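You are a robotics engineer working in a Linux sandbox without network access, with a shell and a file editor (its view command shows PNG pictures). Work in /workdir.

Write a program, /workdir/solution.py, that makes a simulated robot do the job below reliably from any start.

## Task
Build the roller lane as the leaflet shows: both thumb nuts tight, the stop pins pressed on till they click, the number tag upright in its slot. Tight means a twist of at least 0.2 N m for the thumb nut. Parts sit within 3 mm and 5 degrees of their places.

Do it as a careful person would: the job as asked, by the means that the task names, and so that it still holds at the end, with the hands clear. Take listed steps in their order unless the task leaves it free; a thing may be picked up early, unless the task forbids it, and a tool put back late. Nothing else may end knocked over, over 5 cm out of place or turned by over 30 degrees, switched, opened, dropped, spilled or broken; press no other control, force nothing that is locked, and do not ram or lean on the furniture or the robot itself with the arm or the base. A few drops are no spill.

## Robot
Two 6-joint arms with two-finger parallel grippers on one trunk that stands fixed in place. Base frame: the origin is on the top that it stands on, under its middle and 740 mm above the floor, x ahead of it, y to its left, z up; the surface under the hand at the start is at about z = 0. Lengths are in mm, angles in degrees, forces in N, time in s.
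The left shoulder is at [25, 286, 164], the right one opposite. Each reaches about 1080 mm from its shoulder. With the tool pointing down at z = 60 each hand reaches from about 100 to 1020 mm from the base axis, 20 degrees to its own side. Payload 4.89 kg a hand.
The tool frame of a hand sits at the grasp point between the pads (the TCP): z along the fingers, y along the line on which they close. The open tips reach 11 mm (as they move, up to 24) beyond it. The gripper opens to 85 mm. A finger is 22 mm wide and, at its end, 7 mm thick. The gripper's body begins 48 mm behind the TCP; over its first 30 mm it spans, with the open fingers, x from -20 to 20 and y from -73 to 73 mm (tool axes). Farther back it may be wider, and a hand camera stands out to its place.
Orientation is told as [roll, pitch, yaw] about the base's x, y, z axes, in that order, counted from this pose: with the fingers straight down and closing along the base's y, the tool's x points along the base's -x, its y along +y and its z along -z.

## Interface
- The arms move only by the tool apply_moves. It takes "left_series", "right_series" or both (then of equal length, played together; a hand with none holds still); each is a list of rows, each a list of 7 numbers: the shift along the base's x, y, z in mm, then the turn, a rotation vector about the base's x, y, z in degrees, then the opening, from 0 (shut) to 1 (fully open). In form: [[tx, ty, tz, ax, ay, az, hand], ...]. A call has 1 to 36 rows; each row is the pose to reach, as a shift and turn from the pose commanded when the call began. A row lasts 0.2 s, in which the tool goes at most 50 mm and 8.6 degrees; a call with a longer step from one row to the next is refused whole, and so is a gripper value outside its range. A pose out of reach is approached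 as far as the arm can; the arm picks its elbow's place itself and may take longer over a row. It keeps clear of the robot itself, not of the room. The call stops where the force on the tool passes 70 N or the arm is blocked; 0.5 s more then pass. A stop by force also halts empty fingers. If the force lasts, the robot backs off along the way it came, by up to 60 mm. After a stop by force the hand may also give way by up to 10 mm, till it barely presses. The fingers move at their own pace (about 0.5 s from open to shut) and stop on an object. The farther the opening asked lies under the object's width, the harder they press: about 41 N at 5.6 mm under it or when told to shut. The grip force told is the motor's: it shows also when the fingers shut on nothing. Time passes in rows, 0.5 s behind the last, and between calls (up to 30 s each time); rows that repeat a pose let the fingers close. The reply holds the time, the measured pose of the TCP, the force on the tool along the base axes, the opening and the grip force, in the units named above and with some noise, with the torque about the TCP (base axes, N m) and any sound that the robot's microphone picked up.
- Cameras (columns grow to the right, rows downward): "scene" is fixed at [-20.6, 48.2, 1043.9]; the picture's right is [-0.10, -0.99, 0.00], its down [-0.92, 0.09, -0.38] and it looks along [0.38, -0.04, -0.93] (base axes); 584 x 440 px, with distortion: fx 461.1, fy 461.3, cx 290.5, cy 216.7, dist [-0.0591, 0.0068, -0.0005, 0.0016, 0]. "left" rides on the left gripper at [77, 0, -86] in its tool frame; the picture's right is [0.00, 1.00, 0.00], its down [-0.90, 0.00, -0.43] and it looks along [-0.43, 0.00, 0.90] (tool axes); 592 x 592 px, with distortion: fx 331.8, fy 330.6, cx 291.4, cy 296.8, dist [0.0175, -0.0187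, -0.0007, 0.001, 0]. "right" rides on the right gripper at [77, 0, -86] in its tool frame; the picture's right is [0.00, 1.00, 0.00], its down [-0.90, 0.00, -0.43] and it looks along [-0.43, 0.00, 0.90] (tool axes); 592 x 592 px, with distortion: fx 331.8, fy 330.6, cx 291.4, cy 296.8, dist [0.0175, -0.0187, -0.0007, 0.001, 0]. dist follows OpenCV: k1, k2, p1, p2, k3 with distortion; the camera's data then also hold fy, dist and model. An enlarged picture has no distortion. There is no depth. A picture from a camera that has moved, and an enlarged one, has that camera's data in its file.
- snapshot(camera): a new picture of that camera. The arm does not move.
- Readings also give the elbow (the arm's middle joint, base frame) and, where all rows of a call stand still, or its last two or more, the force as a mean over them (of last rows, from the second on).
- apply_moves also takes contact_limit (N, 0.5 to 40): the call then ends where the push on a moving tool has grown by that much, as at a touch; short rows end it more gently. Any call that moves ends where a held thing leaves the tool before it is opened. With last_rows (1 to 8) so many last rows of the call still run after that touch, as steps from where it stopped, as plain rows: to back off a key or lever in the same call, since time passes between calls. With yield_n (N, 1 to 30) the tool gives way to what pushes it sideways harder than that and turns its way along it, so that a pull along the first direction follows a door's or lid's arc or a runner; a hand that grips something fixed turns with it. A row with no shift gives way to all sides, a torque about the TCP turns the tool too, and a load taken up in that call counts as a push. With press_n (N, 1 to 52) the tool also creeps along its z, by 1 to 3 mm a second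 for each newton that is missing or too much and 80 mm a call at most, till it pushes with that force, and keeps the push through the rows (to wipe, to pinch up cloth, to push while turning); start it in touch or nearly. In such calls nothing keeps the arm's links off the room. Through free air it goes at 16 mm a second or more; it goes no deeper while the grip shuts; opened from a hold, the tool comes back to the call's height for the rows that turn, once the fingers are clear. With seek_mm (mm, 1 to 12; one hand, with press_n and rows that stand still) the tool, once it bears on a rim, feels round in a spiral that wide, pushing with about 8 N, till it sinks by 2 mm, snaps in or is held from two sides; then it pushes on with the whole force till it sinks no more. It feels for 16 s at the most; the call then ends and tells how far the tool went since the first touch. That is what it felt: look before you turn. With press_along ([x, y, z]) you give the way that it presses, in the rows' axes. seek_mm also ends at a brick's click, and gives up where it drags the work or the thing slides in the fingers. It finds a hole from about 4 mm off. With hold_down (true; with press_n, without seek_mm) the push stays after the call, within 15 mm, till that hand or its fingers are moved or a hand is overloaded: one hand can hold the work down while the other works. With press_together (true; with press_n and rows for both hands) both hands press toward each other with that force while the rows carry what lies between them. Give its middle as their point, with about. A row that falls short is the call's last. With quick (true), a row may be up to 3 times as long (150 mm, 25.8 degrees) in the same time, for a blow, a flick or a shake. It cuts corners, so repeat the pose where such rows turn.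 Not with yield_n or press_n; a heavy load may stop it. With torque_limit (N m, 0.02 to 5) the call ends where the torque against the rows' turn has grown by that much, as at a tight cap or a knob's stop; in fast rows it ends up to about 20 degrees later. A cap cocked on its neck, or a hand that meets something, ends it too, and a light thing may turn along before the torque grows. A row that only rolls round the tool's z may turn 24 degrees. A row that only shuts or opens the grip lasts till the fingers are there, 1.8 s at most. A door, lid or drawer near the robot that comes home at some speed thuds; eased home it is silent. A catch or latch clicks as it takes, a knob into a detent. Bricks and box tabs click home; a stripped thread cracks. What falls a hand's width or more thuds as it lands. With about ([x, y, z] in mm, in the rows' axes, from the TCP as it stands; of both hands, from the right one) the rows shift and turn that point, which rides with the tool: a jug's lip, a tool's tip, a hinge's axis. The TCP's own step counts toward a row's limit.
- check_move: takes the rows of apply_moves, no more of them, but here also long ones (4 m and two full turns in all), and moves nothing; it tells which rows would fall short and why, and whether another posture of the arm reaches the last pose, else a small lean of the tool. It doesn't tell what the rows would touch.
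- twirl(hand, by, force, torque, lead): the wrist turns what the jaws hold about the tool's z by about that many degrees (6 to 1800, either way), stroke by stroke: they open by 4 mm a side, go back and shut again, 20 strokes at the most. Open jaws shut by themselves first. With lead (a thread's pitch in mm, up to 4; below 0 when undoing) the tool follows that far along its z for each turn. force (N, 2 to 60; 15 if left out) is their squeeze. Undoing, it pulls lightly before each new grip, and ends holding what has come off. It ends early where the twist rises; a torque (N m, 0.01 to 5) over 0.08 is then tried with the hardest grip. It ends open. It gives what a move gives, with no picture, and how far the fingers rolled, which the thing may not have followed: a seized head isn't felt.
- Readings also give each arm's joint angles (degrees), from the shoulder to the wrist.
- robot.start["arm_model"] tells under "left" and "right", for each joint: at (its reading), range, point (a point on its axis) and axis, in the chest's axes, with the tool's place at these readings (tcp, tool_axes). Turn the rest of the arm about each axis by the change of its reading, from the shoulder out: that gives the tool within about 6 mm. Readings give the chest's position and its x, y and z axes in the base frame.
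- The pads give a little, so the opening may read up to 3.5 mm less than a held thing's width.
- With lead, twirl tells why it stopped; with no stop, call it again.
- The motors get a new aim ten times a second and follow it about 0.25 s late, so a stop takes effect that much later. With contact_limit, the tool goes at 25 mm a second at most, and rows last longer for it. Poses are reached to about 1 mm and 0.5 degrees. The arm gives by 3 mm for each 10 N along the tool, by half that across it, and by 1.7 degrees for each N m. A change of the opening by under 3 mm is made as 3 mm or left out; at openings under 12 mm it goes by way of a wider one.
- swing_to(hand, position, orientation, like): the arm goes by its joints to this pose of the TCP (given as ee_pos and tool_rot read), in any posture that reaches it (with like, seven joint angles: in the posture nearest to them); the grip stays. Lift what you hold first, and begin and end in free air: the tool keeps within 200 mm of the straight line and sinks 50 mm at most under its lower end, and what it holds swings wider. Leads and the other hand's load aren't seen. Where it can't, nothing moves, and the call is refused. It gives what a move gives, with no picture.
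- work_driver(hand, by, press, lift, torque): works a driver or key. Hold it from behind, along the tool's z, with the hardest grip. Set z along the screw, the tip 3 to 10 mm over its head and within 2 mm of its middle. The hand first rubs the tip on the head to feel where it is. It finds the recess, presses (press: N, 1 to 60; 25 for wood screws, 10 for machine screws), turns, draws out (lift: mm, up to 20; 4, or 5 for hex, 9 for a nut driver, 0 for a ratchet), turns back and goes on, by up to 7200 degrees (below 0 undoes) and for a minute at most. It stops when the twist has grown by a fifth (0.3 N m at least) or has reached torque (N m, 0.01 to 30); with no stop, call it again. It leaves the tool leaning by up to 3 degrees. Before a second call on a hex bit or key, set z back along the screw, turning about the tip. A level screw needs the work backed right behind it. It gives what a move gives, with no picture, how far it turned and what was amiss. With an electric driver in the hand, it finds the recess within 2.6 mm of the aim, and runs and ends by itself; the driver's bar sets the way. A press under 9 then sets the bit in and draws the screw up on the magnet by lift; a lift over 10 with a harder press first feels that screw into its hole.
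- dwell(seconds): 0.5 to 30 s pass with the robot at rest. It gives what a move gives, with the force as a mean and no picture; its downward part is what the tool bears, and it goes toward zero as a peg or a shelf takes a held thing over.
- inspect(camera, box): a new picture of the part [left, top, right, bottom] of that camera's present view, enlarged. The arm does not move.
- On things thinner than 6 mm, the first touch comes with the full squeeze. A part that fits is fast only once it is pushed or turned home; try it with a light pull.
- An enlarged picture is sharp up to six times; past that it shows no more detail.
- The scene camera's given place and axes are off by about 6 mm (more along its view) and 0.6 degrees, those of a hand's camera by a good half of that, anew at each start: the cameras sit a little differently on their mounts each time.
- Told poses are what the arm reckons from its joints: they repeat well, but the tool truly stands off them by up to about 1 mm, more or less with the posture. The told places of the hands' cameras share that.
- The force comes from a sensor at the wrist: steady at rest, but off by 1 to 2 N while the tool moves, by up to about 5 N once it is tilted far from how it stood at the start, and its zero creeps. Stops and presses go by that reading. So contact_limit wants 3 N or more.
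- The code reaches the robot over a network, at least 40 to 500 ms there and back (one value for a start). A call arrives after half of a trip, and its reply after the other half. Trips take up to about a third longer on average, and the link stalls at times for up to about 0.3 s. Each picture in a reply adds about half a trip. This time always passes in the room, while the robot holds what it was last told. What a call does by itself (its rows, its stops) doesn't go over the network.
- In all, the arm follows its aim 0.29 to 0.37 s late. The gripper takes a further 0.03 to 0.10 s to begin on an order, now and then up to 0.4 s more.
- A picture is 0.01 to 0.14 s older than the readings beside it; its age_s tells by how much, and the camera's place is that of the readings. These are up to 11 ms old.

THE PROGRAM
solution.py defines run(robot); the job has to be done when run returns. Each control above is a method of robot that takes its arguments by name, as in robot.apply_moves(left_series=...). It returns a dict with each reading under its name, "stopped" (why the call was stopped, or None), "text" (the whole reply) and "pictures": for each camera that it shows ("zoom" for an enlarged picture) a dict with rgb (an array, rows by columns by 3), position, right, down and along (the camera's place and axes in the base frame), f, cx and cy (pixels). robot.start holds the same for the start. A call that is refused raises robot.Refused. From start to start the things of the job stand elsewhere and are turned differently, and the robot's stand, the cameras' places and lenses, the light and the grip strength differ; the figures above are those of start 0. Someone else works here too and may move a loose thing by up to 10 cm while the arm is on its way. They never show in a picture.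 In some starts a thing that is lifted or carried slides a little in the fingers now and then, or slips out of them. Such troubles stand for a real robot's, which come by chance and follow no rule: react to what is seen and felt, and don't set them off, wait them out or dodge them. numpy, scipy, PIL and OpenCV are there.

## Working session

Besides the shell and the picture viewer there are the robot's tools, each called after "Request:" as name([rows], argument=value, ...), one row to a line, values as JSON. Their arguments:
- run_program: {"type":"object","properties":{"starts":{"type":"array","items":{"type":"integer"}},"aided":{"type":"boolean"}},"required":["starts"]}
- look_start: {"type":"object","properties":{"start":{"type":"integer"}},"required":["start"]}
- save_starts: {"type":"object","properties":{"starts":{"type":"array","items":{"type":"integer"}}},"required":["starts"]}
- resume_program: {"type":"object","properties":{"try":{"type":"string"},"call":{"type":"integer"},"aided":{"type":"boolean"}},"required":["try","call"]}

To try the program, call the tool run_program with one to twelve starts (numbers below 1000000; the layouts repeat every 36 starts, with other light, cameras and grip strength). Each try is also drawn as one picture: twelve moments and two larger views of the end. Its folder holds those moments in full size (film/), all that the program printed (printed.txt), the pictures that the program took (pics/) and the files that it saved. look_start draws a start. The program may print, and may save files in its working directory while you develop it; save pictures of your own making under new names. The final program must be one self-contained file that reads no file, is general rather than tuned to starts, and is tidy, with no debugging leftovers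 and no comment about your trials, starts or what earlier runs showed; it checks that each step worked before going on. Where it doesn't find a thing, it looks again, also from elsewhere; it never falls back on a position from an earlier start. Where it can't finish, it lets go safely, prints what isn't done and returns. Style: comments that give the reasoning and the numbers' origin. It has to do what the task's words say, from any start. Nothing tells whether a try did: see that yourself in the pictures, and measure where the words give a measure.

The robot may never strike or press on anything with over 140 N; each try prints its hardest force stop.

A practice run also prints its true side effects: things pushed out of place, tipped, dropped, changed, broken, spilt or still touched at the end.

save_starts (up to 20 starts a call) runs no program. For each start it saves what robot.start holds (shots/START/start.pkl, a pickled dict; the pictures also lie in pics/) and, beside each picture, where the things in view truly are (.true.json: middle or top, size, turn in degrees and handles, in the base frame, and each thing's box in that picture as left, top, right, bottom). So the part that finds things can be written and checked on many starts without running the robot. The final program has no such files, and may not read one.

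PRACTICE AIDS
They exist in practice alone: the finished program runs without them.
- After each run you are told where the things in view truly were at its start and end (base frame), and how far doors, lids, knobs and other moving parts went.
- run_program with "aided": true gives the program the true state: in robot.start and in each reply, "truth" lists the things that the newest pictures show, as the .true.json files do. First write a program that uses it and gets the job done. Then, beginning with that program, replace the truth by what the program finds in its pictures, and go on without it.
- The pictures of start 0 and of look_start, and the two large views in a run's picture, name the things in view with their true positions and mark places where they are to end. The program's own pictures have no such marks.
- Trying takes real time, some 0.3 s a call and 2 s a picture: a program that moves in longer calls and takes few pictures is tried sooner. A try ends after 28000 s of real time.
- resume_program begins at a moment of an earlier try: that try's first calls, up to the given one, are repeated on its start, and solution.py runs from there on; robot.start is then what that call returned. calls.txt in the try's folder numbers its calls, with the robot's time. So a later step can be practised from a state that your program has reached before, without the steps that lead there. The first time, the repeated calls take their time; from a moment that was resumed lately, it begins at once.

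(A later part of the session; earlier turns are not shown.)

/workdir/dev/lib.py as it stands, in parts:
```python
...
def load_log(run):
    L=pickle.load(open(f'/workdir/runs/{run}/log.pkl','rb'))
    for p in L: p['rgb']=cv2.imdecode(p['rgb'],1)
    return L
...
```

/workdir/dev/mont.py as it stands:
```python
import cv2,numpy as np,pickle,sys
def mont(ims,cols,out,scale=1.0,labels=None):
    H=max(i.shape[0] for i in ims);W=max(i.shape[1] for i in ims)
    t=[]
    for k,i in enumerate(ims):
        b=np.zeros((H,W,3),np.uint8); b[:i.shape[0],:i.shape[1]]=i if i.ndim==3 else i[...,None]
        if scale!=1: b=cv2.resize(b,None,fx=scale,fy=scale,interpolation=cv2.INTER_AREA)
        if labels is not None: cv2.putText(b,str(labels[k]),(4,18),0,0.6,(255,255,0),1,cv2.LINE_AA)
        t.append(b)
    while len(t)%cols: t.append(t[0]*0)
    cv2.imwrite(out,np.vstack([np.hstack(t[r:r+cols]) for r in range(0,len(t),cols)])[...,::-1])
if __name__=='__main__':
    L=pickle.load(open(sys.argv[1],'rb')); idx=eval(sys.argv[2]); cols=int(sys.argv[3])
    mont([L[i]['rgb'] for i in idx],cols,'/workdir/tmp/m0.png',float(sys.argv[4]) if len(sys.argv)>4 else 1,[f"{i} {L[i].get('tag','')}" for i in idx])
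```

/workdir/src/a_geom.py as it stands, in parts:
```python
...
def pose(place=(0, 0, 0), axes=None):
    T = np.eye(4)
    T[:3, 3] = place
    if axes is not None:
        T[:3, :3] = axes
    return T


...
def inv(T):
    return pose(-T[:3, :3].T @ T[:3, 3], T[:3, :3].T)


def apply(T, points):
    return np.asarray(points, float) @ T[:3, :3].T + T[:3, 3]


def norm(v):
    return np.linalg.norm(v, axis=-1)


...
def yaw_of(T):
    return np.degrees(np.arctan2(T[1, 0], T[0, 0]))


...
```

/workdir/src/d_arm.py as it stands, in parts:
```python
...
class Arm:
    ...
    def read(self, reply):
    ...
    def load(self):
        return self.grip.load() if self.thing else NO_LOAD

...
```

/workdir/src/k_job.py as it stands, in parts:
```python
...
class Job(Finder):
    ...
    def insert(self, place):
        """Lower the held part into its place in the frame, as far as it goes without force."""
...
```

Request:
run_program(starts=[2,3,6,10,12,13,14,15,17,19], aided=true)

```text
start 2: the program ran to its end; ended at 1028 s after 412 calls; force stops 0; side effects: none; picture: runs/024_start2/film.png
truly, at the start (base frame, mm): lane frame middle [296.0, -295.0, 33.0], turned -88.0 degrees; tag reader middle [407.0, -69.0, 8.0], turned 145.0 degrees; lane roller middle [294.0, -593.0, 24.0], turned -109.0 degrees; brake roller middle [240.0, -753.0, 24.0], turned -109.0 degrees; lane roller middle [280.0, -633.0, 24.0], turned -109.0 degrees; lane roller middle [267.0, -673.0, 24.0], turned -109.0 degrees; lane roller middle [254.0, -713.0, 24.0], turned -109.0 degrees; lane roller middle [227.0, -793.0, 24.0], turned -109.0 degrees; guide rail middle [409.0, -408.0, 7.0], turned -91.0 degrees; guide rail middle [465.0, -257.0, 7.0], turned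 90.0 degrees; stop bar middle [580.0, 95.0, 6.0], turned -99.0 degrees; number tag middle [176.0, -71.0, 24.0], turned -19.0 degrees; thumb nut middle [222.0, 50.0, 9.0], turned -111.0 degrees; stop pin middle [420.0, 4.0, 11.0], turned 70.0 degrees; thumb nut middle [315.0, -3.0, 9.0], turned 107.0 degrees; stop pin middle [142.0, -283.0, 11.0], turned -161.0 degrees
truly, at the end (base frame, mm): lane frame middle [296.0, -295.0, 33.0], turned -88.0 degrees; tag reader middle [297.0, -322.0, 15.0], turned 92.0 degrees; lane roller middle [297.0, -299.0, 35.0], turned -88.0 degrees; brake roller middle [295.0, -253.0, 35.0], turned -89.0 degrees; lane roller middle [297.0, -345.0, 35.0], turned -89.0 degrees; lane roller middle [299.0, -391.0, 35.0], turned -88.0 degrees; lane roller middle [300.0, -437.0, 35.0], turned -88.0 degrees; lane roller middle [294.0, -207.0, 35.0], turned -88.0 degrees; guide rail middle [360.0, -321.0, 47.0], turned -89.0 degrees; guide rail middle [233.0, -324.0, 47.0], turned 92.0 degrees; stop bar middle [293.0, -164.0, 36.0], turned -88.0 degrees; number tag middle [292.0, -129.0, 34.0], turned 2.0 degrees; thumb nut middle [361.0, -320.0, 62.0], turned -89.0 degrees; stop pin middle [266.0, -165.0, 53.0], turned 53.0 degrees; thumb nut middle [233.0, -324.0, 62.0], turned 122.0 degrees; stop pin middle [318.0, -164.0, 53.0], turned -103.0 degrees
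The lane is built.

start 3: the program ran to its end; ended at 1022 s after 432 calls; force stops 0; side effects: none; picture: runs/024_start3/film.png
truly, at the start (base frame, mm): lane frame middle [292.0, 105.0, 33.0], turned -85.0 degrees; tag reader middle [358.0, 418.0, 8.0], turned -176.0 degrees; lane roller middle [374.0, -146.0, 24.0], turned -96.0 degrees; brake roller middle [355.0, -313.0, 24.0], turned -96.0 degrees; lane roller middle [369.0, -188.0, 24.0], turned -96.0 degrees; lane roller middle [364.0, -229.0, 24.0], turned -96.0 degrees; lane roller middle [360.0, -271.0, 24.0], turned -96.0 degrees; lane roller middle [350.0, -355.0, 24.0], turned -96.0 degrees; guide rail middle [406.0, 101.0, 7.0], turned -90.0 degrees; guide rail middle [436.0, 41.0, 7.0], turned -90.0 degrees; stop bar middle [447.0, 284.0, 6.0], turned 177.0 degrees; thumb nut middle [422.0, 409.0, 9.0], turned -157.0 degrees; stop pin middle [233.0, 353.0, 11.0], turned 180.0 degrees; thumb nut middle [505.0, 339.0, 9.0], turned -164.0 degrees; stop pin middle [273.0, 368.0, 11.0], turned 61.0 degrees; leaflet middle [601.0, 78.0, 133.0], turned -92.0 degrees
truly, at the end (base frame, mm): lane frame middle [291.0, 105.0, 33.0], turned -85.0 degrees; tag reader middle [294.0, 78.0, 15.0], turned 95.0 degrees; lane roller middle [305.0, -37.0, 35.0], turned -84.0 degrees; brake roller middle [288.0, 146.0, 35.0], turned -85.0 degrees; lane roller middle [301.0, 9.0, 35.0], turned -85.0 degrees; lane roller middle [297.0, 55.0, 35.0], turned -85.0 degrees; lane roller middle [292.0, 100.0, 35.0], turned -85.0 degrees; lane roller middle [284.0, 192.0, 35.0], turned -85.0 degrees; guide rail middle [231.0, 72.0, 47.0], turned -85.0 degrees; guide rail middle [358.0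, 84.0, 47.0], turned -85.0 degrees; stop bar middle [280.0, 235.0, 36.0], turned -84.0 degrees; number tag middle [276.0, 270.0, 34.0], turned -174.0 degrees; thumb nut middle [358.0, 84.0, 62.0], turned -165.0 degrees; stop pin middle [305.0, 237.0, 53.0], turned 178.0 degrees; thumb nut middle [230.0, 72.0, 62.0], turned -142.0 degrees; stop pin middle [254.0, 233.0, 53.0], turned 59.0 degrees
lane roller: it slipped out of the fingers
The lane is built.

start 6: the program ran to its end; ended at 925 s after 383 calls; force stops 0; side effects: none; picture: runs/024_start6/film.png
truly, at the start (base frame, mm): lane frame middle [222.0, -10.0, 33.0], turned -106.0 degrees; tag reader middle [397.0, 263.0, 8.0], turned 171.0 degrees; lane roller middle [289.0, -255.0, 24.0], turned -86.0 degrees; brake roller middle [300.0, -423.0, 24.0], turned -86.0 degrees; lane roller middle [291.0, -297.0, 24.0], turned -86.0 degrees; lane roller middle [294.0, -339.0, 24.0], turned -86.0 degrees; lane roller middle [297.0, -381.0, 24.0], turned -86.0 degrees; lane roller middle [302.0, -465.0, 24.0], turned -86.0 degrees; guide rail middle [392.0, -46.0, 7.0], turned 100.0 degrees; guide rail middle [456.0, 33.0, 7.0], turned -85.0 degrees; stop bar middle [409.0, 373.0, 6.0], turned 25.0 degrees; number tag middle [325.0, 226.0, 24.0], turned -3.0 degrees; thumb nut middle [265.0, 336.0, 9.0], turned -9.0 degrees; stop pin middle [331.0, 423.0, 11.0], turned 104.0 degrees; thumb nut middle [273.0, 425.0, 9.0], turned -2.0 degrees; stop pin middle [483.0, 290.0, 11.0], turned -3.0 degrees
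truly, at the end (base frame, mm): lane frame middle [222.0, -10.0, 33.0], turned -106.0 degrees; tag reader middle [215.0, -37.0, 15.0], turned 74.0 degrees; lane roller middle [246.0, 74.0, 35.0], turned -106.0 degrees; brake roller middle [233.0, 30.0, 35.0], turned -106.0 degrees; lane roller middle [209.0, -59.0, 35.0], turned -106.0 degrees; lane roller middle [196.0, -103.0, 35.0], turned -106.0 degrees; lane roller middle [182.0, -147.0, 35.0], turned -106.0 degrees; lane roller middle [221.0, -15.0, 35.0], turned -106.0 degrees; guide rail middle [276.0, -54.0, 47.0], turned 74.0 degrees; guide rail middle [153.0, -19.0, 47.0], turned -106.0 degrees; stop bar middle [257.0, 115.0, 36.0], turned -105.0 degrees; number tag middle [267.0, 150.0, 34.0], turned -16.0 degrees; thumb nut middle [153.0, -19.0, 62.0], turned 30.0 degrees; stop pin middle [232.0, 123.0, 53.0], turned 102.0 degrees; thumb nut middle [276.0, -54.0, 62.0], turned 18.0 degrees; stop pin middle [282.0, 108.0, 53.0], turned 10.0 degrees
The lane is built.

start 10: the program ran to its end; ended at 1089 s after 484 calls; force stops 0; side effects: none; picture: runs/024_start10/film.png
truly, at the start (base frame, mm): lane frame middle [211.0, 90.0, 33.0], turned 79.0 degrees; tag reader middle [462.0, 492.0, 8.0], turned 92.0 degrees; lane roller middle [332.0, -159.0, 24.0], turned -97.0 degrees; brake roller middle [312.0, -326.0, 24.0], turned -97.0 degrees; lane roller middle [327.0, -201.0, 24.0], turned -97.0 degrees; lane roller middle [322.0, -243.0, 24.0], turned -97.0 degrees; lane roller middle [317.0, -284.0, 24.0], turned -97.0 degrees; lane roller middle [308.0, -368.0, 24.0], turned -97.0 degrees; guide rail middle [396.0, 74.0, 7.0], turned 74.0 degrees; guide rail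 middle [475.0, -125.0, 7.0], turned 92.0 degrees; stop bar middle [330.0, 426.0, 6.0], turned 146.0 degrees; number tag middle [311.0, 325.0, 24.0], turned 5.0 degrees; thumb nut middle [478.0, 375.0, 9.0], turned -148.0 degrees; stop pin middle [383.0, 347.0, 11.0], turned -49.0 degrees; thumb nut middle [476.0, 174.0, 9.0], turned -159.0 degrees; stop pin middle [73.0, 220.0, 11.0], turned -97.0 degrees
truly, at the end (base frame, mm): lane frame middle [210.0, 90.0, 33.0], turned 79.0 degrees; tag reader middle [215.0, 116.0, 15.0], turned 79.0 degrees; lane roller middle [212.0, 94.0, 35.0], turned -101.0 degrees; brake roller middle [203.0, 49.0, 35.0], turned -101.0 degrees; lane roller middle [229.0, 185.0, 35.0], turned -101.0 degrees; lane roller middle [237.0, 230.0, 35.0], turned -101.0 degrees; lane roller middle [221.0, 140.0, 35.0], turned -101.0 degrees; lane roller middle [193.0, 4.0, 35.0], turned -101.0 degrees; guide rail middle [152.0, 129.0, 47.0], turned 79.0 degrees; guide rail middle [278.0, 105.0, 47.0], turned 79.0 degrees; stop bar middle [185.0, -38.0, 36.0], turned 79.0 degrees; number tag middle [175.0, -72.0, 41.0], turned -12.0 degrees; thumb nut middle [152.0, 129.0, 62.0], turned -94.0 degrees; stop pin middle [211.0, -43.0, 53.0], turned -63.0 degrees; thumb nut middle [278.0, 105.0, 62.0], turned -110.0 degrees; stop pin middle [160.0, -33.0, 53.0], turned -111.0 degrees
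lane roller: it doesn't show in the fingers as it should
lane roller: it slipped out of the fingers
lane roller: it slipped out of the fingers
guide rail: the fingers shut to 0 mm
The lane is built.

start 12: the program ran to its end; ended at 1016 s after 413 calls; force stops 0; side effects: none; picture: runs/024_start12/film.png
truly, at the start (base frame, mm): lane frame middle [221.0, 91.0, 33.0], turned 102.0 degrees; tag reader middle [589.0, 403.0, 8.0], turned -18.0 degrees; lane roller middle [326.0, -150.0, 24.0], turned -102.0 degrees; brake roller middle [290.0, -314.0, 24.0], turned -102.0 degrees; lane roller middle [317.0, -191.0, 24.0], turned -102.0 degrees; lane roller middle [308.0, -232.0, 24.0], turned -102.0 degrees; lane roller middle [299.0, -273.0, 24.0], turned -102.0 degrees; lane roller middle [281.0, -355.0, 24.0], turned -102.0 degrees; guide rail middle [416.0, 80.0, 7.0], turned -91.0 degrees; guide rail middle [454.0, 91.0, 7.0], turned -93.0 degrees; stop bar middle [387.0, 342.0, 6.0], turned -28.0 degrees; number tag middle [299.0, 348.0, 24.0], turned -33.0 degrees; thumb nut middle [478.0, 301.0, 9.0], turned -108.0 degrees; stop pin middle [378.0, 145.0, 11.0], turned -50.0 degrees; thumb nut middle [353.0, 442.0, 9.0], turned -160.0 degrees; stop pin middle [479.0, 447.0, 11.0], turned 138.0 degrees
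truly, at the end (base frame, mm): lane frame middle [221.0, 91.0, 33.0], turned 103.0 degrees; tag reader middle [214.0, 119.0, 15.0], turned -77.0 degrees; lane roller middle [220.0, 96.0, 35.0], turned -77.0 degrees; brake roller middle [230.0, 51.0, 35.0], turned -77.0 degrees; lane roller middle [210.0, 141.0, 35.0], turned -78.0 degrees; lane roller middle [201.0, 186.0, 35.0], turned -77.0 degrees; lane roller middle [190.0, 230.0, 35.0], turned 103.0 degrees; lane roller middle [241.0, 6.0, 35.0], turned -77.0 degrees; guide rail middle [278.0, 132.0, 47.0], turned -78.0 degrees; guide rail middle [152.0, 104.0, 47.0], turned -78.0 degrees; stop bar middle [249.0, -37.0, 36.0], turned -77.0 degrees; number tag middle [256.0, -71.0, 41.0], turned 11.0 degrees; thumb nut middle [152.0, 104.0, 62.0], turned -124.0 degrees; stop pin middle [224.0, -42.0, 53.0], turned -75.0 degrees; thumb nut middle [277.0, 132.0, 62.0], turned 176.0 degrees; stop pin middle [274.0, -30.0, 53.0], turned 64.0 degrees
The lane is built.

start 13: the program ran to its end; ended at 1048 s after 412 calls; force stops 0; side effects: none; picture: runs/024_start13/film.png
truly, at the start (base frame, mm): lane frame middle [312.0, 39.0, 33.0], turned -91.0 degrees; tag reader middle [596.0, 285.0, 8.0], turned -73.0 degrees; lane roller middle [366.0, -240.0, 24.0], turned -88.0 degrees; brake roller middle [372.0, -408.0, 24.0], turned -88.0 degrees; lane roller middle [368.0, -282.0, 24.0], turned -88.0 degrees; lane roller middle [369.0, -324.0, 24.0], turned -88.0 degrees; lane roller middle [371.0, -366.0, 24.0], turned -88.0 degrees; lane roller middle [374.0, -450.0, 24.0], turned -88.0 degrees; guide rail middle [425.0, 24.0, 7.0], turned -91.0 degrees; guide rail middle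 [464.0, -52.0, 7.0], turned -90.0 degrees; stop bar middle [357.0, 272.0, 6.0], turned 96.0 degrees; number tag middle [216.0, 302.0, 24.0], turned -13.0 degrees; thumb nut middle [415.0, 355.0, 9.0], turned 179.0 degrees; stop pin middle [455.0, 237.0, 11.0], turned 15.0 degrees; thumb nut middle [121.0, 111.0, 9.0], turned 70.0 degrees; stop pin middle [502.0, 324.0, 11.0], turned 15.0 degrees
truly, at the end (base frame, mm): lane frame middle [311.0, 39.0, 33.0], turned -91.0 degrees; tag reader middle [310.0, 11.0, 15.0], turned -91.0 degrees; lane roller middle [311.0, -12.0, 35.0], turned -91.0 degrees; brake roller middle [312.0, 80.0, 35.0], turned -91.0 degrees; lane roller middle [312.0, 34.0, 35.0], turned -91.0 degrees; lane roller middle [310.0, -58.0, 35.0], turned -90.0 degrees; lane roller middle [310.0, -103.0, 35.0], turned -91.0 degrees; lane roller middle [312.0, 126.0, 35.0], turned -91.0 degrees; guide rail middle [374.0, 11.0, 47.0], turned -91.0 degrees; guide rail middle [247.0, 11.0, 47.0], turned -90.0 degrees; stop bar middle [312.0, 169.0, 36.0], turned 90.0 degrees; number tag middle [313.0, 205.0, 34.0], turned 180.0 degrees; thumb nut middle [247.0, 12.0, 62.0], turned -150.0 degrees; stop pin middle [287.0, 169.0, 53.0], turned 35.0 degrees; thumb nut middle [375.0, 10.0, 62.0], turned 66.0 degrees; stop pin middle [339.0, 169.0, 53.0], turned 36.0 degrees
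guide rail: the fingers didn't get down beside it
guide rail: the fingers didn't get down beside it
The lane is built.

start 14: the program ran to its end; ended at 1105 s after 484 calls; force stops 0; side effects: none; picture: runs/024_start14/film.png
truly, at the start (base frame, mm): lane frame middle [183.0, -9.0, 33.0], turned -80.0 degrees; tag reader middle [303.0, 316.0, 8.0], turned 173.0 degrees; lane roller middle [199.0, -278.0, 24.0], turned -61.0 degrees; brake roller middle [280.0, -425.0, 24.0], turned -61.0 degrees; lane roller middle [219.0, -315.0, 24.0], turned -61.0 degrees; lane roller middle [240.0, -352.0, 24.0], turned -61.0 degrees; lane roller middle [260.0, -388.0, 24.0], turned -61.0 degrees; lane roller middle [301.0, -462.0, 24.0], turned -61.0 degrees; guide rail middle [348.0, -26.0, 7.0], turned -88.0 degrees; guide rail middle [392.0, -41.0, 7.0], turned -86.0 degrees; stop bar middle [453.0, 369.0, 6.0], turned -53.0 degrees; number tag middle [341.0, 185.0, 24.0], turned 0.0 degrees; thumb nut middle [427.0, 277.0, 9.0], turned -70.0 degrees; stop pin middle [407.0, 171.0, 11.0], turned -87.0 degrees; thumb nut middle [195.0, 325.0, 9.0], turned 37.0 degrees; stop pin middle [355.0, 233.0, 11.0], turned 122.0 degrees
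truly, at the end (base frame, mm): lane frame middle [183.0, -9.0, 33.0], turned -80.0 degrees; tag reader middle [188.0, -35.0, 15.0], turned 100.0 degrees; lane roller middle [208.0, -149.0, 35.0], turned -80.0 degrees; brake roller middle [176.0, 32.0, 35.0], turned -80.0 degrees; lane roller middle [200.0, -104.0, 35.0], turned -80.0 degrees; lane roller middle [192.0, -58.0, 35.0], turned -80.0 degrees; lane roller middle [184.0, -13.0, 35.0], turned -80.0 degrees; lane roller middle [168.0, 77.0, 35.0], turned -80.0 degrees; guide rail middle [124.0, -47.0, 47.0], turned -80.0 degrees; guide rail middle [250.0, -24.0, 47.0], turned -80.0 degrees; stop bar middle [161.0, 119.0, 36.0], turned -80.0 degrees; number tag middle [154.0, 156.0, 34.0], turned 10.0 degrees; thumb nut middle [251.0, -25.0, 62.0], turned -87.0 degrees; stop pin middle [134.0, 115.0, 53.0], turned -118.0 degrees; thumb nut middle [125.0, -47.0, 62.0], turned -24.0 degrees; stop pin middle [186.0, 124.0, 53.0], turned 167.0 degrees
The lane is built.

start 15: the program ran to its end; ended at 1267 s after 523 calls; force stops 0; side effects: none; picture: runs/024_start15/film.png
truly, at the start (base frame, mm): lane frame middle [281.0, -70.0, 33.0], turned -94.0 degrees; tag reader middle [494.0, 303.0, 8.0], turned -174.0 degrees; lane roller middle [292.0, -345.0, 24.0], turned -95.0 degrees; brake roller middle [277.0, -512.0, 24.0], turned -95.0 degrees; lane roller middle [288.0, -387.0, 24.0], turned -95.0 degrees; lane roller middle [285.0, -428.0, 24.0], turned -95.0 degrees; lane roller middle [281.0, -470.0, 24.0], turned -95.0 degrees; lane roller middle [273.0, -554.0, 24.0], turned -95.0 degrees; guide rail middle [406.0, 1.0, 7.0], turned -86.0 degrees; guide rail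 middle [451.0, -38.0, 7.0], turned -87.0 degrees; stop bar middle [357.0, 205.0, 6.0], turned 88.0 degrees; number tag middle [220.0, 183.0, 24.0], turned 6.0 degrees; thumb nut middle [352.0, 351.0, 9.0], turned -119.0 degrees; stop pin middle [540.0, 176.0, 11.0], turned 66.0 degrees; thumb nut middle [213.0, 286.0, 9.0], turned -162.0 degrees; stop pin middle [415.0, 276.0, 11.0], turned 113.0 degrees
truly, at the end (base frame, mm): lane frame middle [281.0, -70.0, 33.0], turned -94.0 degrees; tag reader middle [278.0, -98.0, 15.0], turned 86.0 degrees; lane roller middle [281.0, -75.0, 35.0], turned -94.0 degrees; brake roller middle [284.0, -29.0, 35.0], turned -94.0 degrees; lane roller middle [277.0, -120.0, 35.0], turned -94.0 degrees; lane roller middle [274.0, -166.0, 35.0], turned -94.0 degrees; lane roller middle [270.0, -212.0, 35.0], turned -94.0 degrees; guide rail middle [215.0, -93.0, 47.0], turned -94.0 degrees; guide rail middle [343.0, -102.0, 47.0], turned -94.0 degrees; stop bar middle [291.0, 60.0, 36.0], turned 86.0 degrees; number tag middle [294.0, 96.0, 34.0], turned -4.0 degrees; thumb nut middle [215.0, -93.0, 62.0], turned -104.0 degrees; stop pin middle [316.0, 58.0, 53.0], turned 54.0 degrees; thumb nut middle [343.0, -102.0, 62.0], turned -154.0 degrees; stop pin middle [264.0, 62.0, 53.0], turned 120.0 degrees
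number tag: it stops 18 mm above its place
number tag: it stops 18 mm above its place
number tag: it stops 12 mm above its place
The lane is built.

start 17: the program ran to its end; ended at 1052 s after 438 calls; force stops 0; side effects: none; picture: runs/024_start17/film.png
truly, at the start (base frame, mm): lane frame middle [201.0, -12.0, 33.0], turned -90.0 degrees; tag reader middle [438.0, 357.0, 8.0], turned -62.0 degrees; lane roller middle [273.0, -277.0, 24.0], turned -108.0 degrees; brake roller middle [221.0, -437.0, 24.0], turned -108.0 degrees; lane roller middle [260.0, -317.0, 24.0], turned -108.0 degrees; lane roller middle [247.0, -357.0, 24.0], turned -108.0 degrees; lane roller middle [234.0, -397.0, 24.0], turned -108.0 degrees; lane roller middle [208.0, -477.0, 24.0], turned -108.0 degrees; guide rail middle [301.0, 28.0, 7.0], turned -89.0 degrees; guide rail middle [355.0, 84.0, 7.0], turned -84.0 degrees; stop bar middle [45.0, 121.0, 6.0], turned 5.0 degrees; number tag middle [180.0, 267.0, 24.0], turned -26.0 degrees; thumb nut middle [299.0, 250.0, 9.0], turned 53.0 degrees; stop pin middle [364.0, 431.0, 11.0], turned -75.0 degrees; thumb nut middle [204.0, 335.0, 9.0], turned -50.0 degrees; stop pin middle [190.0, 209.0, 11.0], turned 25.0 degrees
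truly, at the end (base frame, mm): lane frame middle [201.0, -13.0, 33.0], turned -90.0 degrees; tag reader middle [201.0, -41.0, 15.0], turned 90.0 degrees; lane roller middle [202.0, 74.0, 35.0], turned -90.0 degrees; brake roller middle [200.0, 29.0, 35.0], turned -90.0 degrees; lane roller middle [201.0, -63.0, 35.0], turned -90.0 degrees; lane roller middle [201.0, -155.0, 35.0], turned -90.0 degrees; lane roller middle [200.0, -109.0, 35.0], turned 90.0 degrees; lane roller middle [201.0, -17.0, 35.0], turned 90.0 degrees; guide rail middle [264.0, -40.0, 47.0], turned -90.0 degrees; guide rail middle [137.0, -40.0, 47.0], turned -90.0 degrees; stop bar middle [200.0, 118.0, 36.0], turned -90.0 degrees; number tag middle [200.0, 154.0, 34.0], turned -180.0 degrees; thumb nut middle [137.0, -40.0, 62.0], turned 88.0 degrees; stop pin middle [227.0, 118.0, 53.0], turned -121.0 degrees; thumb nut middle [265.0, -40.0, 62.0], turned -59.0 degrees; stop pin middle [175.0, 118.0, 53.0], turned 33.0 degrees
lane roller: it doesn't show in the fingers as it should
lane roller: it has been moved
The lane is built.

start 19: the program ran to its end; ended at 1040 s after 435 calls; force stops 0; side effects: none; picture: runs/024_start19/film.png
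truly, at the start (base frame, mm): lane frame middle [181.0, -9.0, 33.0], turned -88.0 degrees; tag reader middle [355.0, 417.0, 8.0], turned 84.0 degrees; lane roller middle [244.0, -282.0, 24.0], turned -98.0 degrees; brake roller middle [222.0, -448.0, 24.0], turned -98.0 degrees; lane roller middle [239.0, -324.0, 24.0], turned -98.0 degrees; lane roller middle [233.0, -365.0, 24.0], turned -98.0 degrees; lane roller middle [228.0, -407.0, 24.0], turned -98.0 degrees; lane roller middle [217.0, -490.0, 24.0], turned -98.0 degrees; guide rail middle [314.0, -39.0, 7.0], turned -102.0 degrees; guide rail middle [412.0, -25.0, 7.0], turned -104.0 degrees; stop bar middle [190.0, 390.0, 6.0], turned -100.0 degrees; number tag middle [279.0, 237.0, 24.0], turned -28.0 degrees; thumb nut middle [431.0, 309.0, 9.0], turned 156.0 degrees; stop pin middle [330.0, 167.0, 11.0], turned 86.0 degrees; thumb nut middle [105.0, 205.0, 9.0], turned -24.0 degrees; stop pin middle [370.0, 364.0, 11.0], turned -178.0 degrees
truly, at the end (base frame, mm): lane frame middle [180.0, -10.0, 33.0], turned -88.0 degrees; tag reader middle [182.0, -37.0, 15.0], turned 92.0 degrees; lane roller middle [181.0, -14.0, 35.0], turned -88.0 degrees; brake roller middle [179.0, 32.0, 35.0], turned 92.0 degrees; lane roller middle [185.0, -152.0, 35.0], turned -88.0 degrees; lane roller middle [184.0, -106.0, 35.0], turned 92.0 degrees; lane roller middle [183.0, -60.0, 35.0], turned 92.0 degrees; lane roller middle [177.0, 78.0, 35.0], turned -88.0 degrees; guide rail middle [117.0, -39.0, 47.0], turned -88.0 degrees; guide rail middle [245.0, -34.0, 47.0], turned -88.0 degrees; stop bar middle [176.0, 120.0, 36.0], turned -88.0 degrees; number tag middle [175.0, 156.0, 34.0], turned -178.0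 degrees; thumb nut middle [245.0, -35.0, 62.0], turned 179.0 degrees; stop pin middle [202.0, 122.0, 53.0], turned 85.0 degrees; thumb nut middle [117.0, -39.0, 62.0], turned 90.0 degrees; stop pin middle [150.0, 120.0, 53.0], turned 176.0 degrees
brake roller: it doesn't show in the fingers as it should
brake roller: it has been moved
The lane is built.
```

```bash
cd /workdir; cat > dev/nt.sh <<'E'
#!/bin/sh
# nt.sh run pattern [before] [after]
grep -v "locate_frame\|STOP.*sank" runs/$1/notes.txt | sed "s/, 'stopped in row 3 (right hand): /  /; s/, 'stopped in row 3 (left hand): /  /; s/; the commanded pose.*//; s/the \(right\|left\) tool went since the first touch//" | grep -B${3:-3} -A${4:-3} "$2" | cut -c1-210
E
chmod +x dev/nt.sh; for s in 10 12 15; do echo "== $s"; dev/nt.sh 024_start$s "= number tag" 0 22 | head -48; done
```

```text
== 10
  [463 1048s] choose ===== number tag right cost 0.28 tilt 0  
  [465 1052s] locate #83 True tag holder [0.35, 0.64] 
  [465 1052s] locate #83 True number tag [0.64, 0.93, 0.93] err [0.3 1.  0.2]
  [469 1061s] lower proud 0.2 off [-0.07  0.71] deg 0.61 
  [472 1065s] pick opening 4.1 grip 37.3
  [474 1068s] in_hand #84 [0.65, 0.8, 0.64] [-1.04 14.83 -7.17 13.7   0.26  0.45] err [10.1 -1.5 -8.3]
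  [477 1074s] lower proud 1.65 off [0.27 0.7 ] deg 0.49 touch 1N
  [481 1078s] put #85 [(0.72, array([-0.3,  0.7,  0. , -0.2])), (0.48, array([-2.5, -5.5, -0. , -0.1]))]
cpu 49.97
== 12
  [373 938s] choose ===== number tag left cost 0.93 tilt 0  
  [375 941s] locate #54 True tag holder [0.19, 0.76] 
  [375 941s] locate #54 True number tag [0.76, 0.88, 0.88] err [ 1.2 -0.9  0.1]
  [379 951s] lower proud -0.0 off [ 0.28 -0.25] deg 0.37 
  [382 955s] pick opening 3.9 grip 33.0
  [384 959s] in_hand #55 [0.23, 0.8, 0.5] [ 1.53 -1.52 -7.48 14.43 -0.25  0.12] err [-3.9 -1.9 -7.7]
  [387 965s] lower proud 12.23 off [-0.53 -0.59] deg 0.34 touch 2N
   SEEK call 388 [': [-3.2, -0.9, -12.3]'  it sank and bears again, or is held from two sides
  [392 974s] put #56 [(0.9, array([ 0.6, -0.9, -0. , -0.3])), (0.95, array([ 0.5, -2.8, -0. , -0.4]))]
  [392 974s] choose ===== number tag left cost 0.48 tilt 0  
  [394 976s] locate #57 True frame [0.7, 0.7] err [ 1.2 -0.4 -0.3]
  [394 976s] locate #57 True number tag [0.7, 0.88, 0.92] err [-1.8 -1.5 -6.3]
  [398 986s] lower proud 0.1 off [ 0.27 -0.74] deg 0.12 
  [401 990s] pick opening 3.9 grip 33.1
  [403 991s] in_hand #58 [0.47, 0.75, 0.68] [ 1.27  2.45 -7.14 13.9  -0.48  0.02] err [ -3.5  -2.  -14.4]
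  [406 999s] lower proud -0.92 off [-1.29 -0.42] deg 0.13 touch 1N
  [410 1003s] put #59 [(0.87, array([ 0.1, -0.1,  0. , -1.1])), (0.87, array([ 0.1, -0.1,  0. , -1.1]))]
cpu 45.13
== 15
  [370 924s] choose ===== number tag right cost 0.27 tilt 0  
  [372 927s] locate #54 True tag holder [0.61, 0.7] 
  [372 927s] locate #54 True number tag [0.7, 0.93, 0.93] err [-0.7 -0.3  0.2]
  [376 937s] lower proud -0.17 off [0.15 0.09] deg 0.38 
  [379 942s] pick opening 4.0 grip 33.7
  [381 944s] in_hand #55 [0.67, 0.68, 0.82] [ -0.16 -19.9   -0.05  -0.12  -0.17  -0.45] err [-20.3   1.1  -0.2]
  [384 950s] lower proud 14.46 off [0.67 0.54] deg 0.48 touch 1N
   SEEK call 385 [': [-0.1, -2.5, -0.1]']
  [388 970s] in_hand #56 [0.37, 0.52, 0.34] [ -0.3  -21.5   -8.33   8.57  -0.13  -0.4 ] err [-24.9   1.   -9.2]
  [391 976s] lower proud 12.53 off [0.68 0.43] deg 0.24 touch 2N
   SEEK call 392 [': [0.7, -3.3, -0.4]']
  [395 997s] in_hand #57 [0.75, 0.89, 0.73] [  0.17 -27.18  -3.89  12.17  -0.1   -0.66] err [-31.9   1.9   0.1]
  [398 1002s] lower proud 20.09 off [-0.66  0.6 ] deg 0.31 touch 2N
  [401 1005s] in_hand #58 [0.72, 0.84, 0.72] [ -0.14 -27.13  -6.9   13.25  -0.09  -0.68] err [-33.3   1.9  -0.8]
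  [404 1011s] lower proud 17.81 off [0.54 0.03] deg 0.33 touch 2N
  [405 1013s] put TROUBLE it stops 18 mm above its place
  [408 1019s] in_hand #59 [0.47, 0.48, 0.63] [-0.73 -7.44 -2.48 13.29 -0.12 -0.39] err [ -1.  -13.3  -0.5]
  [411 1026s] lower proud 4.02 off [-0.14  0.24] deg 0.2 touch 1N
  [414 1030s] set_down [440.    0.   -0.3]
  [414 1030s] choose ===== number tag right cost 0.28 tilt 0  
  [416 1032s] locate #60 True number tag [0.64, 0.87] err [-1.  -2.9  3.7]
  [420 1041s] lower proud 0.46 off [ 0.01 -0.69] deg 0.2 
  [423 1046s] pick opening 4.0 grip 34.0
  [425 1050s] in_hand #61 [0.63, 0.66, 0.66] [-0.16  0.55 -0.47  0.22  0.01 -0.03] err [-2.7 -0.4  3.5]
  [428 1055s] lower proud 17.88 off [-0.32 -0.29] deg 0.21 touch 1N
  [431 1058s] in_hand #62 [0.59, 0.59, 0.56] [ 0.22  1.62 -0.47  0.15 -0.01 -0.03] err [-1.3 -0.5  4.1]
  [434 1064s] lower proud 17.81 off [0.67 0.  ] deg 0.21 touch 1N
  [437 1067s] in_hand #63 [0.73, 0.75, 0.73] [ 0.06  1.31 -0.47  0.06 -0.02 -0.01] err [-2.  -0.5  3.2]
  [440 1073s] lower proud 17.74 off [-0.47 -0.46] deg 0.32 touch 1N
  [443 1076s] in_hand #64 [0.64, 0.71, 0.75] [ -0.3  -18.49  -0.51  -0.24   0.    -0.09] err [-21.6   1.5   3. ]
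  [446 1081s] lower proud 17.77 off [-0.16  0.71] deg 0.2 touch 1N
  [447 1083s] put TROUBLE it stops 18 mm above its place
  [450 1089s] in_hand #65 [0.3, 0.68, 0.86] [-0.35  1.42 -0.39 -0.08  0.01  0.04] err [-1.1 -1.6  4.1]
  [453 1096s] lower proud 4.1 off [0.77 0.19] deg 0.28 touch 1N
  [456 1101s] set_down [440.    0.   -0.3]
  [456 1101s] choose ===== number tag right cost 0.28 tilt 0  
  [458 1102s] locate #66 True number tag [0.9, 0.9] err [-0.8 -2.3  3.8]
  [462 1112s] lower proud -0.38 off [-0.1  -0.49] deg 0.09 
  [465 1117s] pick opening 4.0 grip 34.1
  [467 1121s] in_hand #67 [0.72, 0.78, 0.74] [-0.    0.81  0.38 -0.15  0.    0.07] err [-2.1 -0.2  3.7]
  [470 1128s] lower proud 4.1 off [-0.36  0.16] deg 0.3 touch 1N
   SEEK call 471 [': [-2.0, 0.4, 0.4]'  it sank and bears again, or is held from two sides
  [474 1137s] in_hand #68 [0.68, 0.77, 0.65] [ 0.19  0.42  0.36 -0.23 -0.02  0.06] err [-2.4 -0.4  4.3]
  [477 1142s] lower proud 18.09 off [0.19 0.21] deg 0.17 touch 1N
  [480 1146s] in_hand #69 [0.6, 0.77, 0.62] [ 0.09 -4.41 -6.3   5.68 -0.04  0.1 ] err [-9.1  0.2 -3. ]
  [483 1152s] lower proud 14.19 off [-0.24  0.  ] deg 0.3 touch 1N
   SEEK call 484 [': [0.6, -3.1, -0.9]']
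  [487 1172s] in_hand #70 [0.59, 0.51, 0.6] [-0.21 -7.7  -6.64  5.69 -0.03  0.12] err [-12.    0.2  -2.3]
```

```bash
cd /workdir && for s in 3 10 17 19 13; do echo "== $s"; dev/nt.sh 024_start$s "TROUBLE\|FOUND" 2 1 | grep -v "^--\|insert TROUBLE\|put TROUBLE"; done; grep -h "screw_on" runs/024_*/notes.txt | awk '{printf "%s/%s ", $4,$5}'; echo; grep -h -m1 "pick opening" runs/024_*/notes.txt | awk '{printf "%s ", $7}'
```

```text
== 3
  [72 156s] lower proud 0.09 off [-0.21 -0.22] deg 0.19 
   STOP call 75 stopped in row 5 (right hand): the held thing left the tool
  [75 160s] pick TROUBLE it slipped out of the fingers
  [75 160s] LOST lane roller [ 350.79 -353.69   91.55]
  [83 177s] FOUND {'centre': [350.0, -355.0, 24.0], 'size': [22.0, 138.0, 22.0], 'yaw': -96.0, 'tilt': 15, 'foot_top_z': [10.0, 37.0]}
  [83 177s] choose ===== lane roller right cost 1.01 tilt 0  
== 10
  [73 166s] lower proud -0.4 off [0.24 0.12] deg 0.33 
  [76 170s] pick opening 21.6 grip 40.4
  [78 173s] in_hand TROUBLE it doesn't show in the fingers as it should
  [81 178s] in_hand #20 [0.82, 0.56, 0.82] [-1.17 -2.63  0.09  0.3  -0.    0.15] err [ 1.   0.9 -0.3]
   STOP call 84 stopped in row 1 (left hand): the held thing left the tool
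  [84 182s] lower TROUBLE it slipped out of the fingers
  [84 182s] set_down TROUBLE it slipped out of the fingers
  [84 182s] LOST lane roller [ 160.5  -240.18   36.09]
  [90 192s] FOUND {'centre': [158.0, -241.0, 11.0], 'size': [22.0, 138.0, 22.0], 'yaw': -180.0, 'tilt': 14, 'foot_top_z': [-2.0, 24.0]}
  [90 192s] choose ===== lane roller left cost 1.05 tilt 0  
  [132 271s] lower proud -0.31 off [-0.08 -0.15] deg 0.21 
   STOP call 135 stopped in row 5 (left hand): the held thing left the tool
  [135 275s] pick TROUBLE it slipped out of the fingers
  [135 275s] LOST lane roller [ 328.65 -197.87   91.  ]
  [143 293s] FOUND {'centre': [327.0, -198.0, 24.0], 'size': [22.0, 138.0, 22.0], 'yaw': -97.0, 'tilt': 45, 'foot_top_z': [8.0, 39.0]}
  [143 293s] choose ===== lane roller left cost 1.17 tilt 0  
  [214 414s] locate #46 True guide rail [0.27, 0.97] err [0.9 0.3 0.1]
  [217 421s] lower proud -0.13 off [-0.2  -0.26] deg 0.25 
  [222 427s] pick TROUBLE the fingers shut to 0 mm
  [222 427s] LOST guide rail [396.82  74.28   7.11]
  [254 494s] FOUND {'centre': [366.0, 128.0, 7.0], 'size': [260.0, 14.0, 14.0], 'yaw': 74.0, 'tilt': 0, 'foot_top_z': [0.0, 14.0]}
  [265 519s] calibrate right [ 1.9   2.25 -2.3   0.1   0.36 -0.02] -0.64 err [0.1 0.6 0. ] [0.81, 0.77, 0.63, 0.78, 0.71]
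== 17
  [101 236s] lower proud -0.17 off [-0.21 -0.17] deg 0.18 
  [104 241s] pick opening 21.8 grip 31.9
  [109 257s] in_hand TROUBLE it doesn't show in the fingers as it should
  [113 268s] in_hand TROUBLE it doesn't show in the fingers as it should
  [116 273s] lower proud 22.6 off [0.1  0.52] deg 0.16 touch -1N
  [119 277s] choose ===== lane roller right cost 0.29 tilt 0  
  [121 279s] locate #25 True lane roller [0.33, 0.29, 0.54] err [0.5 0.5 0.2]
  [121 279s] pick TROUBLE it has been moved
  [121 279s] choose ===== lane roller right cost 0.29 tilt 0  
== 19
  [53 127s] lower proud -0.21 off [-0.66 -0.57] deg 0.22 
  [56 132s] pick opening 21.4 grip 43.2
  [60 145s] in_hand TROUBLE it doesn't show in the fingers as it should
  [64 157s] in_hand TROUBLE it doesn't show in the fingers as it should
  [67 162s] lower proud 18.81 off [-0.59 -0.05] deg 0.28 touch 1N
  [70 167s] choose ===== brake roller right cost 0.35 tilt 0  
  [72 169s] locate #18 True brake roller [0.34, 0.43, 0.67] err [-0.9 -0.1  0.3]
  [72 169s] pick TROUBLE it has been moved
  [72 169s] choose ===== brake roller right cost 0.35 tilt 0  
== 13
  [170 356s] locate #36 True guide rail [0.17, 0.97] err [-0.9 -0.3  0.1]
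  [173 362s] lower proud 6.41 off [0.3  0.57] deg 0.37 touch -1N
  [174 364s] pick TROUBLE the fingers didn't get down beside it
  [174 364s] choose ===== guide rail right cost 1.89 tilt 0  
  [177 371s] locate #37 True guide rail [0.95, 0.95] err [-0.4 -0.3 -0.1]
  [180 378s] lower proud 7.39 off [ 0.45 -0.42] deg 0.32 touch -0N
  [181 379s] pick TROUBLE the fingers didn't get down beside it
  [181 379s] choose ===== guide rail right cost 2.24 tilt 10  
0.33/6.0 0.4/6.0 0.31/6.0 0.36/5.99 0.35/6.0 0.27/5.99 0.25/6.03 0.24/5.99 0.33/6.03 0.38/6.0 0.31/5.98 0.32/6.03 0.33/6.0 0.33/5.98 0.33/6.03 0.28/6.0 0.33/6.03 0.37/6.03 0.31/6.0 0.41/6.03 
41.1 36.5 28.7 23.0 38.0 31.5 41.9 34.2 31.9 41.8 
```

```bash
cd /workdir && cat > dev/ov2.py <<'E'
# python3 dev/ov2.py "[(run,idx),...]" cols scale crop  -> raw pictures with every fit of non-frame shapes in its own colour
import sys,pickle,cv2,numpy as np
sys.path.insert(0,'/workdir/dev')
from mont import mont
items=eval(sys.argv[1]); cols=int(sys.argv[2]); sc=float(sys.argv[3]); crop=eval(sys.argv[4]) if len(sys.argv)>4 else (0,0,592,592); which=eval(sys.argv[5]) if len(sys.argv)>5 else []
ims=[];lab=[];C={}
for run,i in items:
    if run not in C: C[run]=pickle.load(open(f'/workdir/runs/{run}/log.pkl','rb'))
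    p=C[run][i]; im=cv2.imdecode(p['rgb'],1)[crop[1]:crop[3],crop[0]:crop[2]]
    im=(np.clip(im/np.percentile(im,99.5),0,1)**0.8*255).astype(np.uint8)
    im=cv2.resize(im,None,fx=sc,fy=sc,interpolation=cv2.INTER_CUBIC if sc>1 else cv2.INTER_AREA)
    F=[f for f in p['fits'] if f[0]!='frame']
    for k,col in zip(which,[(255,0,255),(255,0,0),(0,0,255)]):
        if -len(F)<=k<len(F):
            for u in (F[k][3]-crop[:2]+.5)*sc-.5: cv2.circle(im,tuple(int(x) for x in (u*16).round()),14,col,-1,cv2.LINE_8,4)
    ims.append(im); lab.append(f"{run[-2:]}#{i}")
mont(ims,cols,'/workdir/tmp/m0.png',1,lab)
E
python3 dev/ov2.py "[('024_start10',84),('024_start12',55),('024_start15',55),('024_start15',64),('021_start1',55)]" 5 3 "(236,230,346,430)" "[0]"
```

```text
(no output)
```

View /workdir/tmp/m0.png

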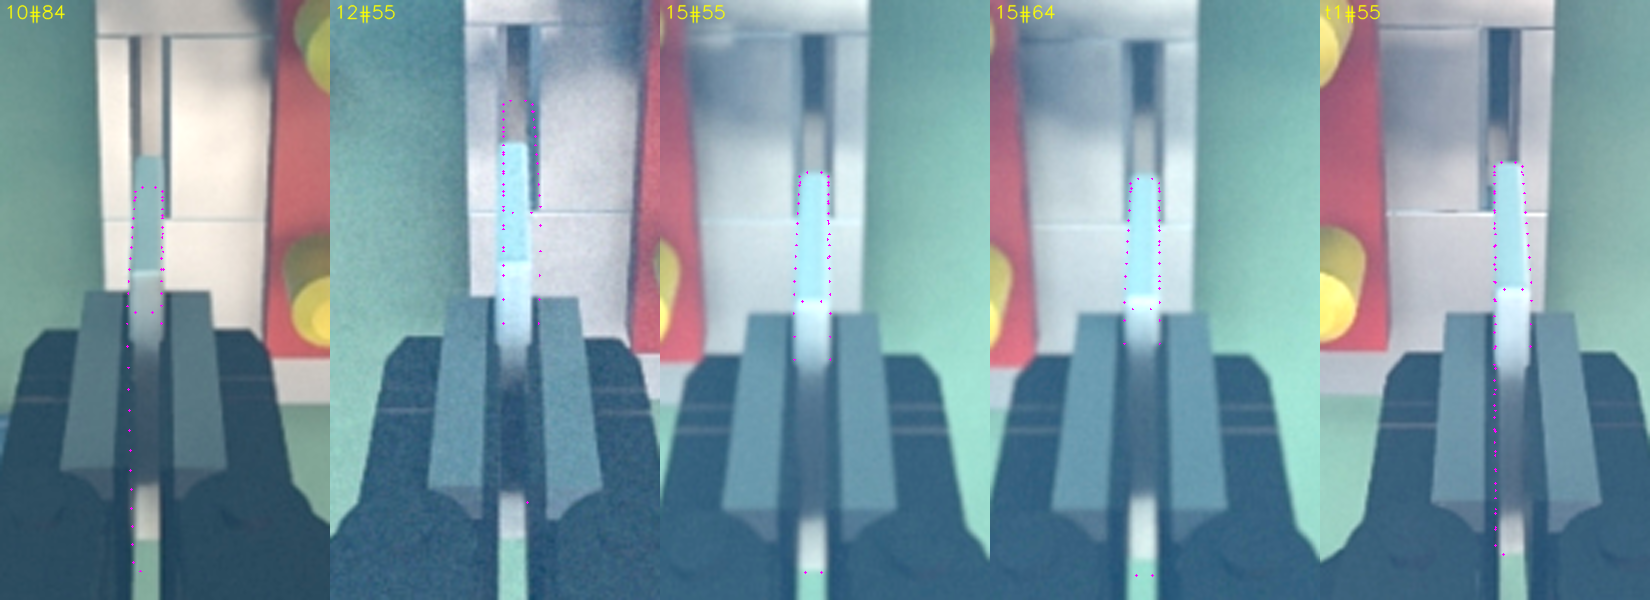

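```bash
cd /workdir && python3 - <<'E'
exec(open('/workdir/dev/lib.py').read())
for run,ids in(('024_start10',[19,20]),('024_start17',[23,24]),('024_start19',[16,17])):
    L=load_log(run)
    for i in ids:
        p=L[i]; k=p['held']; 
        if not k: print(run,i,p['tag'],'nothing'); continue
        n,T,_=p['things'][k[0]]
        t=min([t for t in p['truth'] if 'roller' in t['name']],key=lambda t:norm(T[:3,3]-t['centre']))
        print(run,i,p['tag'],[round(f[2],2) for f in p['fits']],'model',T[:3,3],yaw_of(T),'true',t['centre'],t['yaw'],t['tilt'],t['foot_top_z'],'tool axes',apply(inv(p['tool']),t['centre'])-apply(inv(p['tool']),T[:3,3]))
E
python3 dev/ov2.py "[('024_start10',19),('024_start10',20),('024_start17',23),('024_start19',16)]" 4 1.3 "(146,60,446,560)" "[0]"
```

```text
024_start10 19 hover [0.35, 0.42, 0.34] model [194.54   5.38 105.69] -100.82538940358899 true [194.0, 6.0, 106.0] -101.0 14 [92.0, 119.0] tool axes [ 0.65  0.5  -0.3 ]
024_start10 20 hover [0.82, 0.56, 0.82] model [ 159.84 -239.56  105.69] -179.8236436213293 true [160.0, -238.0, 106.0] -180.0 14 [92.0, 119.0] tool axes [ 1.56  0.17 -0.3 ]
024_start17 23 hover [0.2, 0.22, 0.21] model [201.02 -16.12 106.  ] 89.64600917226794 true [199.0, -16.0, 109.0] -97.0 33 [63.0, 156.0] tool axes [-2.92 -0.1  -2.13]
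024_start17 24 hover [0.06, 0.09, 0.16] model [ 439.99 -319.47  105.8 ] -29.888028694769297 true [441.0, -318.0, 109.0] 144.0 33 [62.0, 156.0] tool axes [-2.76 -0.14 -2.4 ]
024_start19 16 hover [0.14, 0.3, 0.18] model [178.45  32.47 106.01] 92.06554603826586 true [178.0, 32.0, 109.0] -94.0 28 [68.0, 150.0] tool axes [-1.46  0.45 -2.66]
024_start19 17 hover [0.1, 0.24, 0.18] model [ 399.34 -320.41  106.23] -179.76605122441185 true [400.0, -321.0, 109.0] -6.0 28 [68.0, 150.0] tool axes [-1.51  0.66 -2.39]
```

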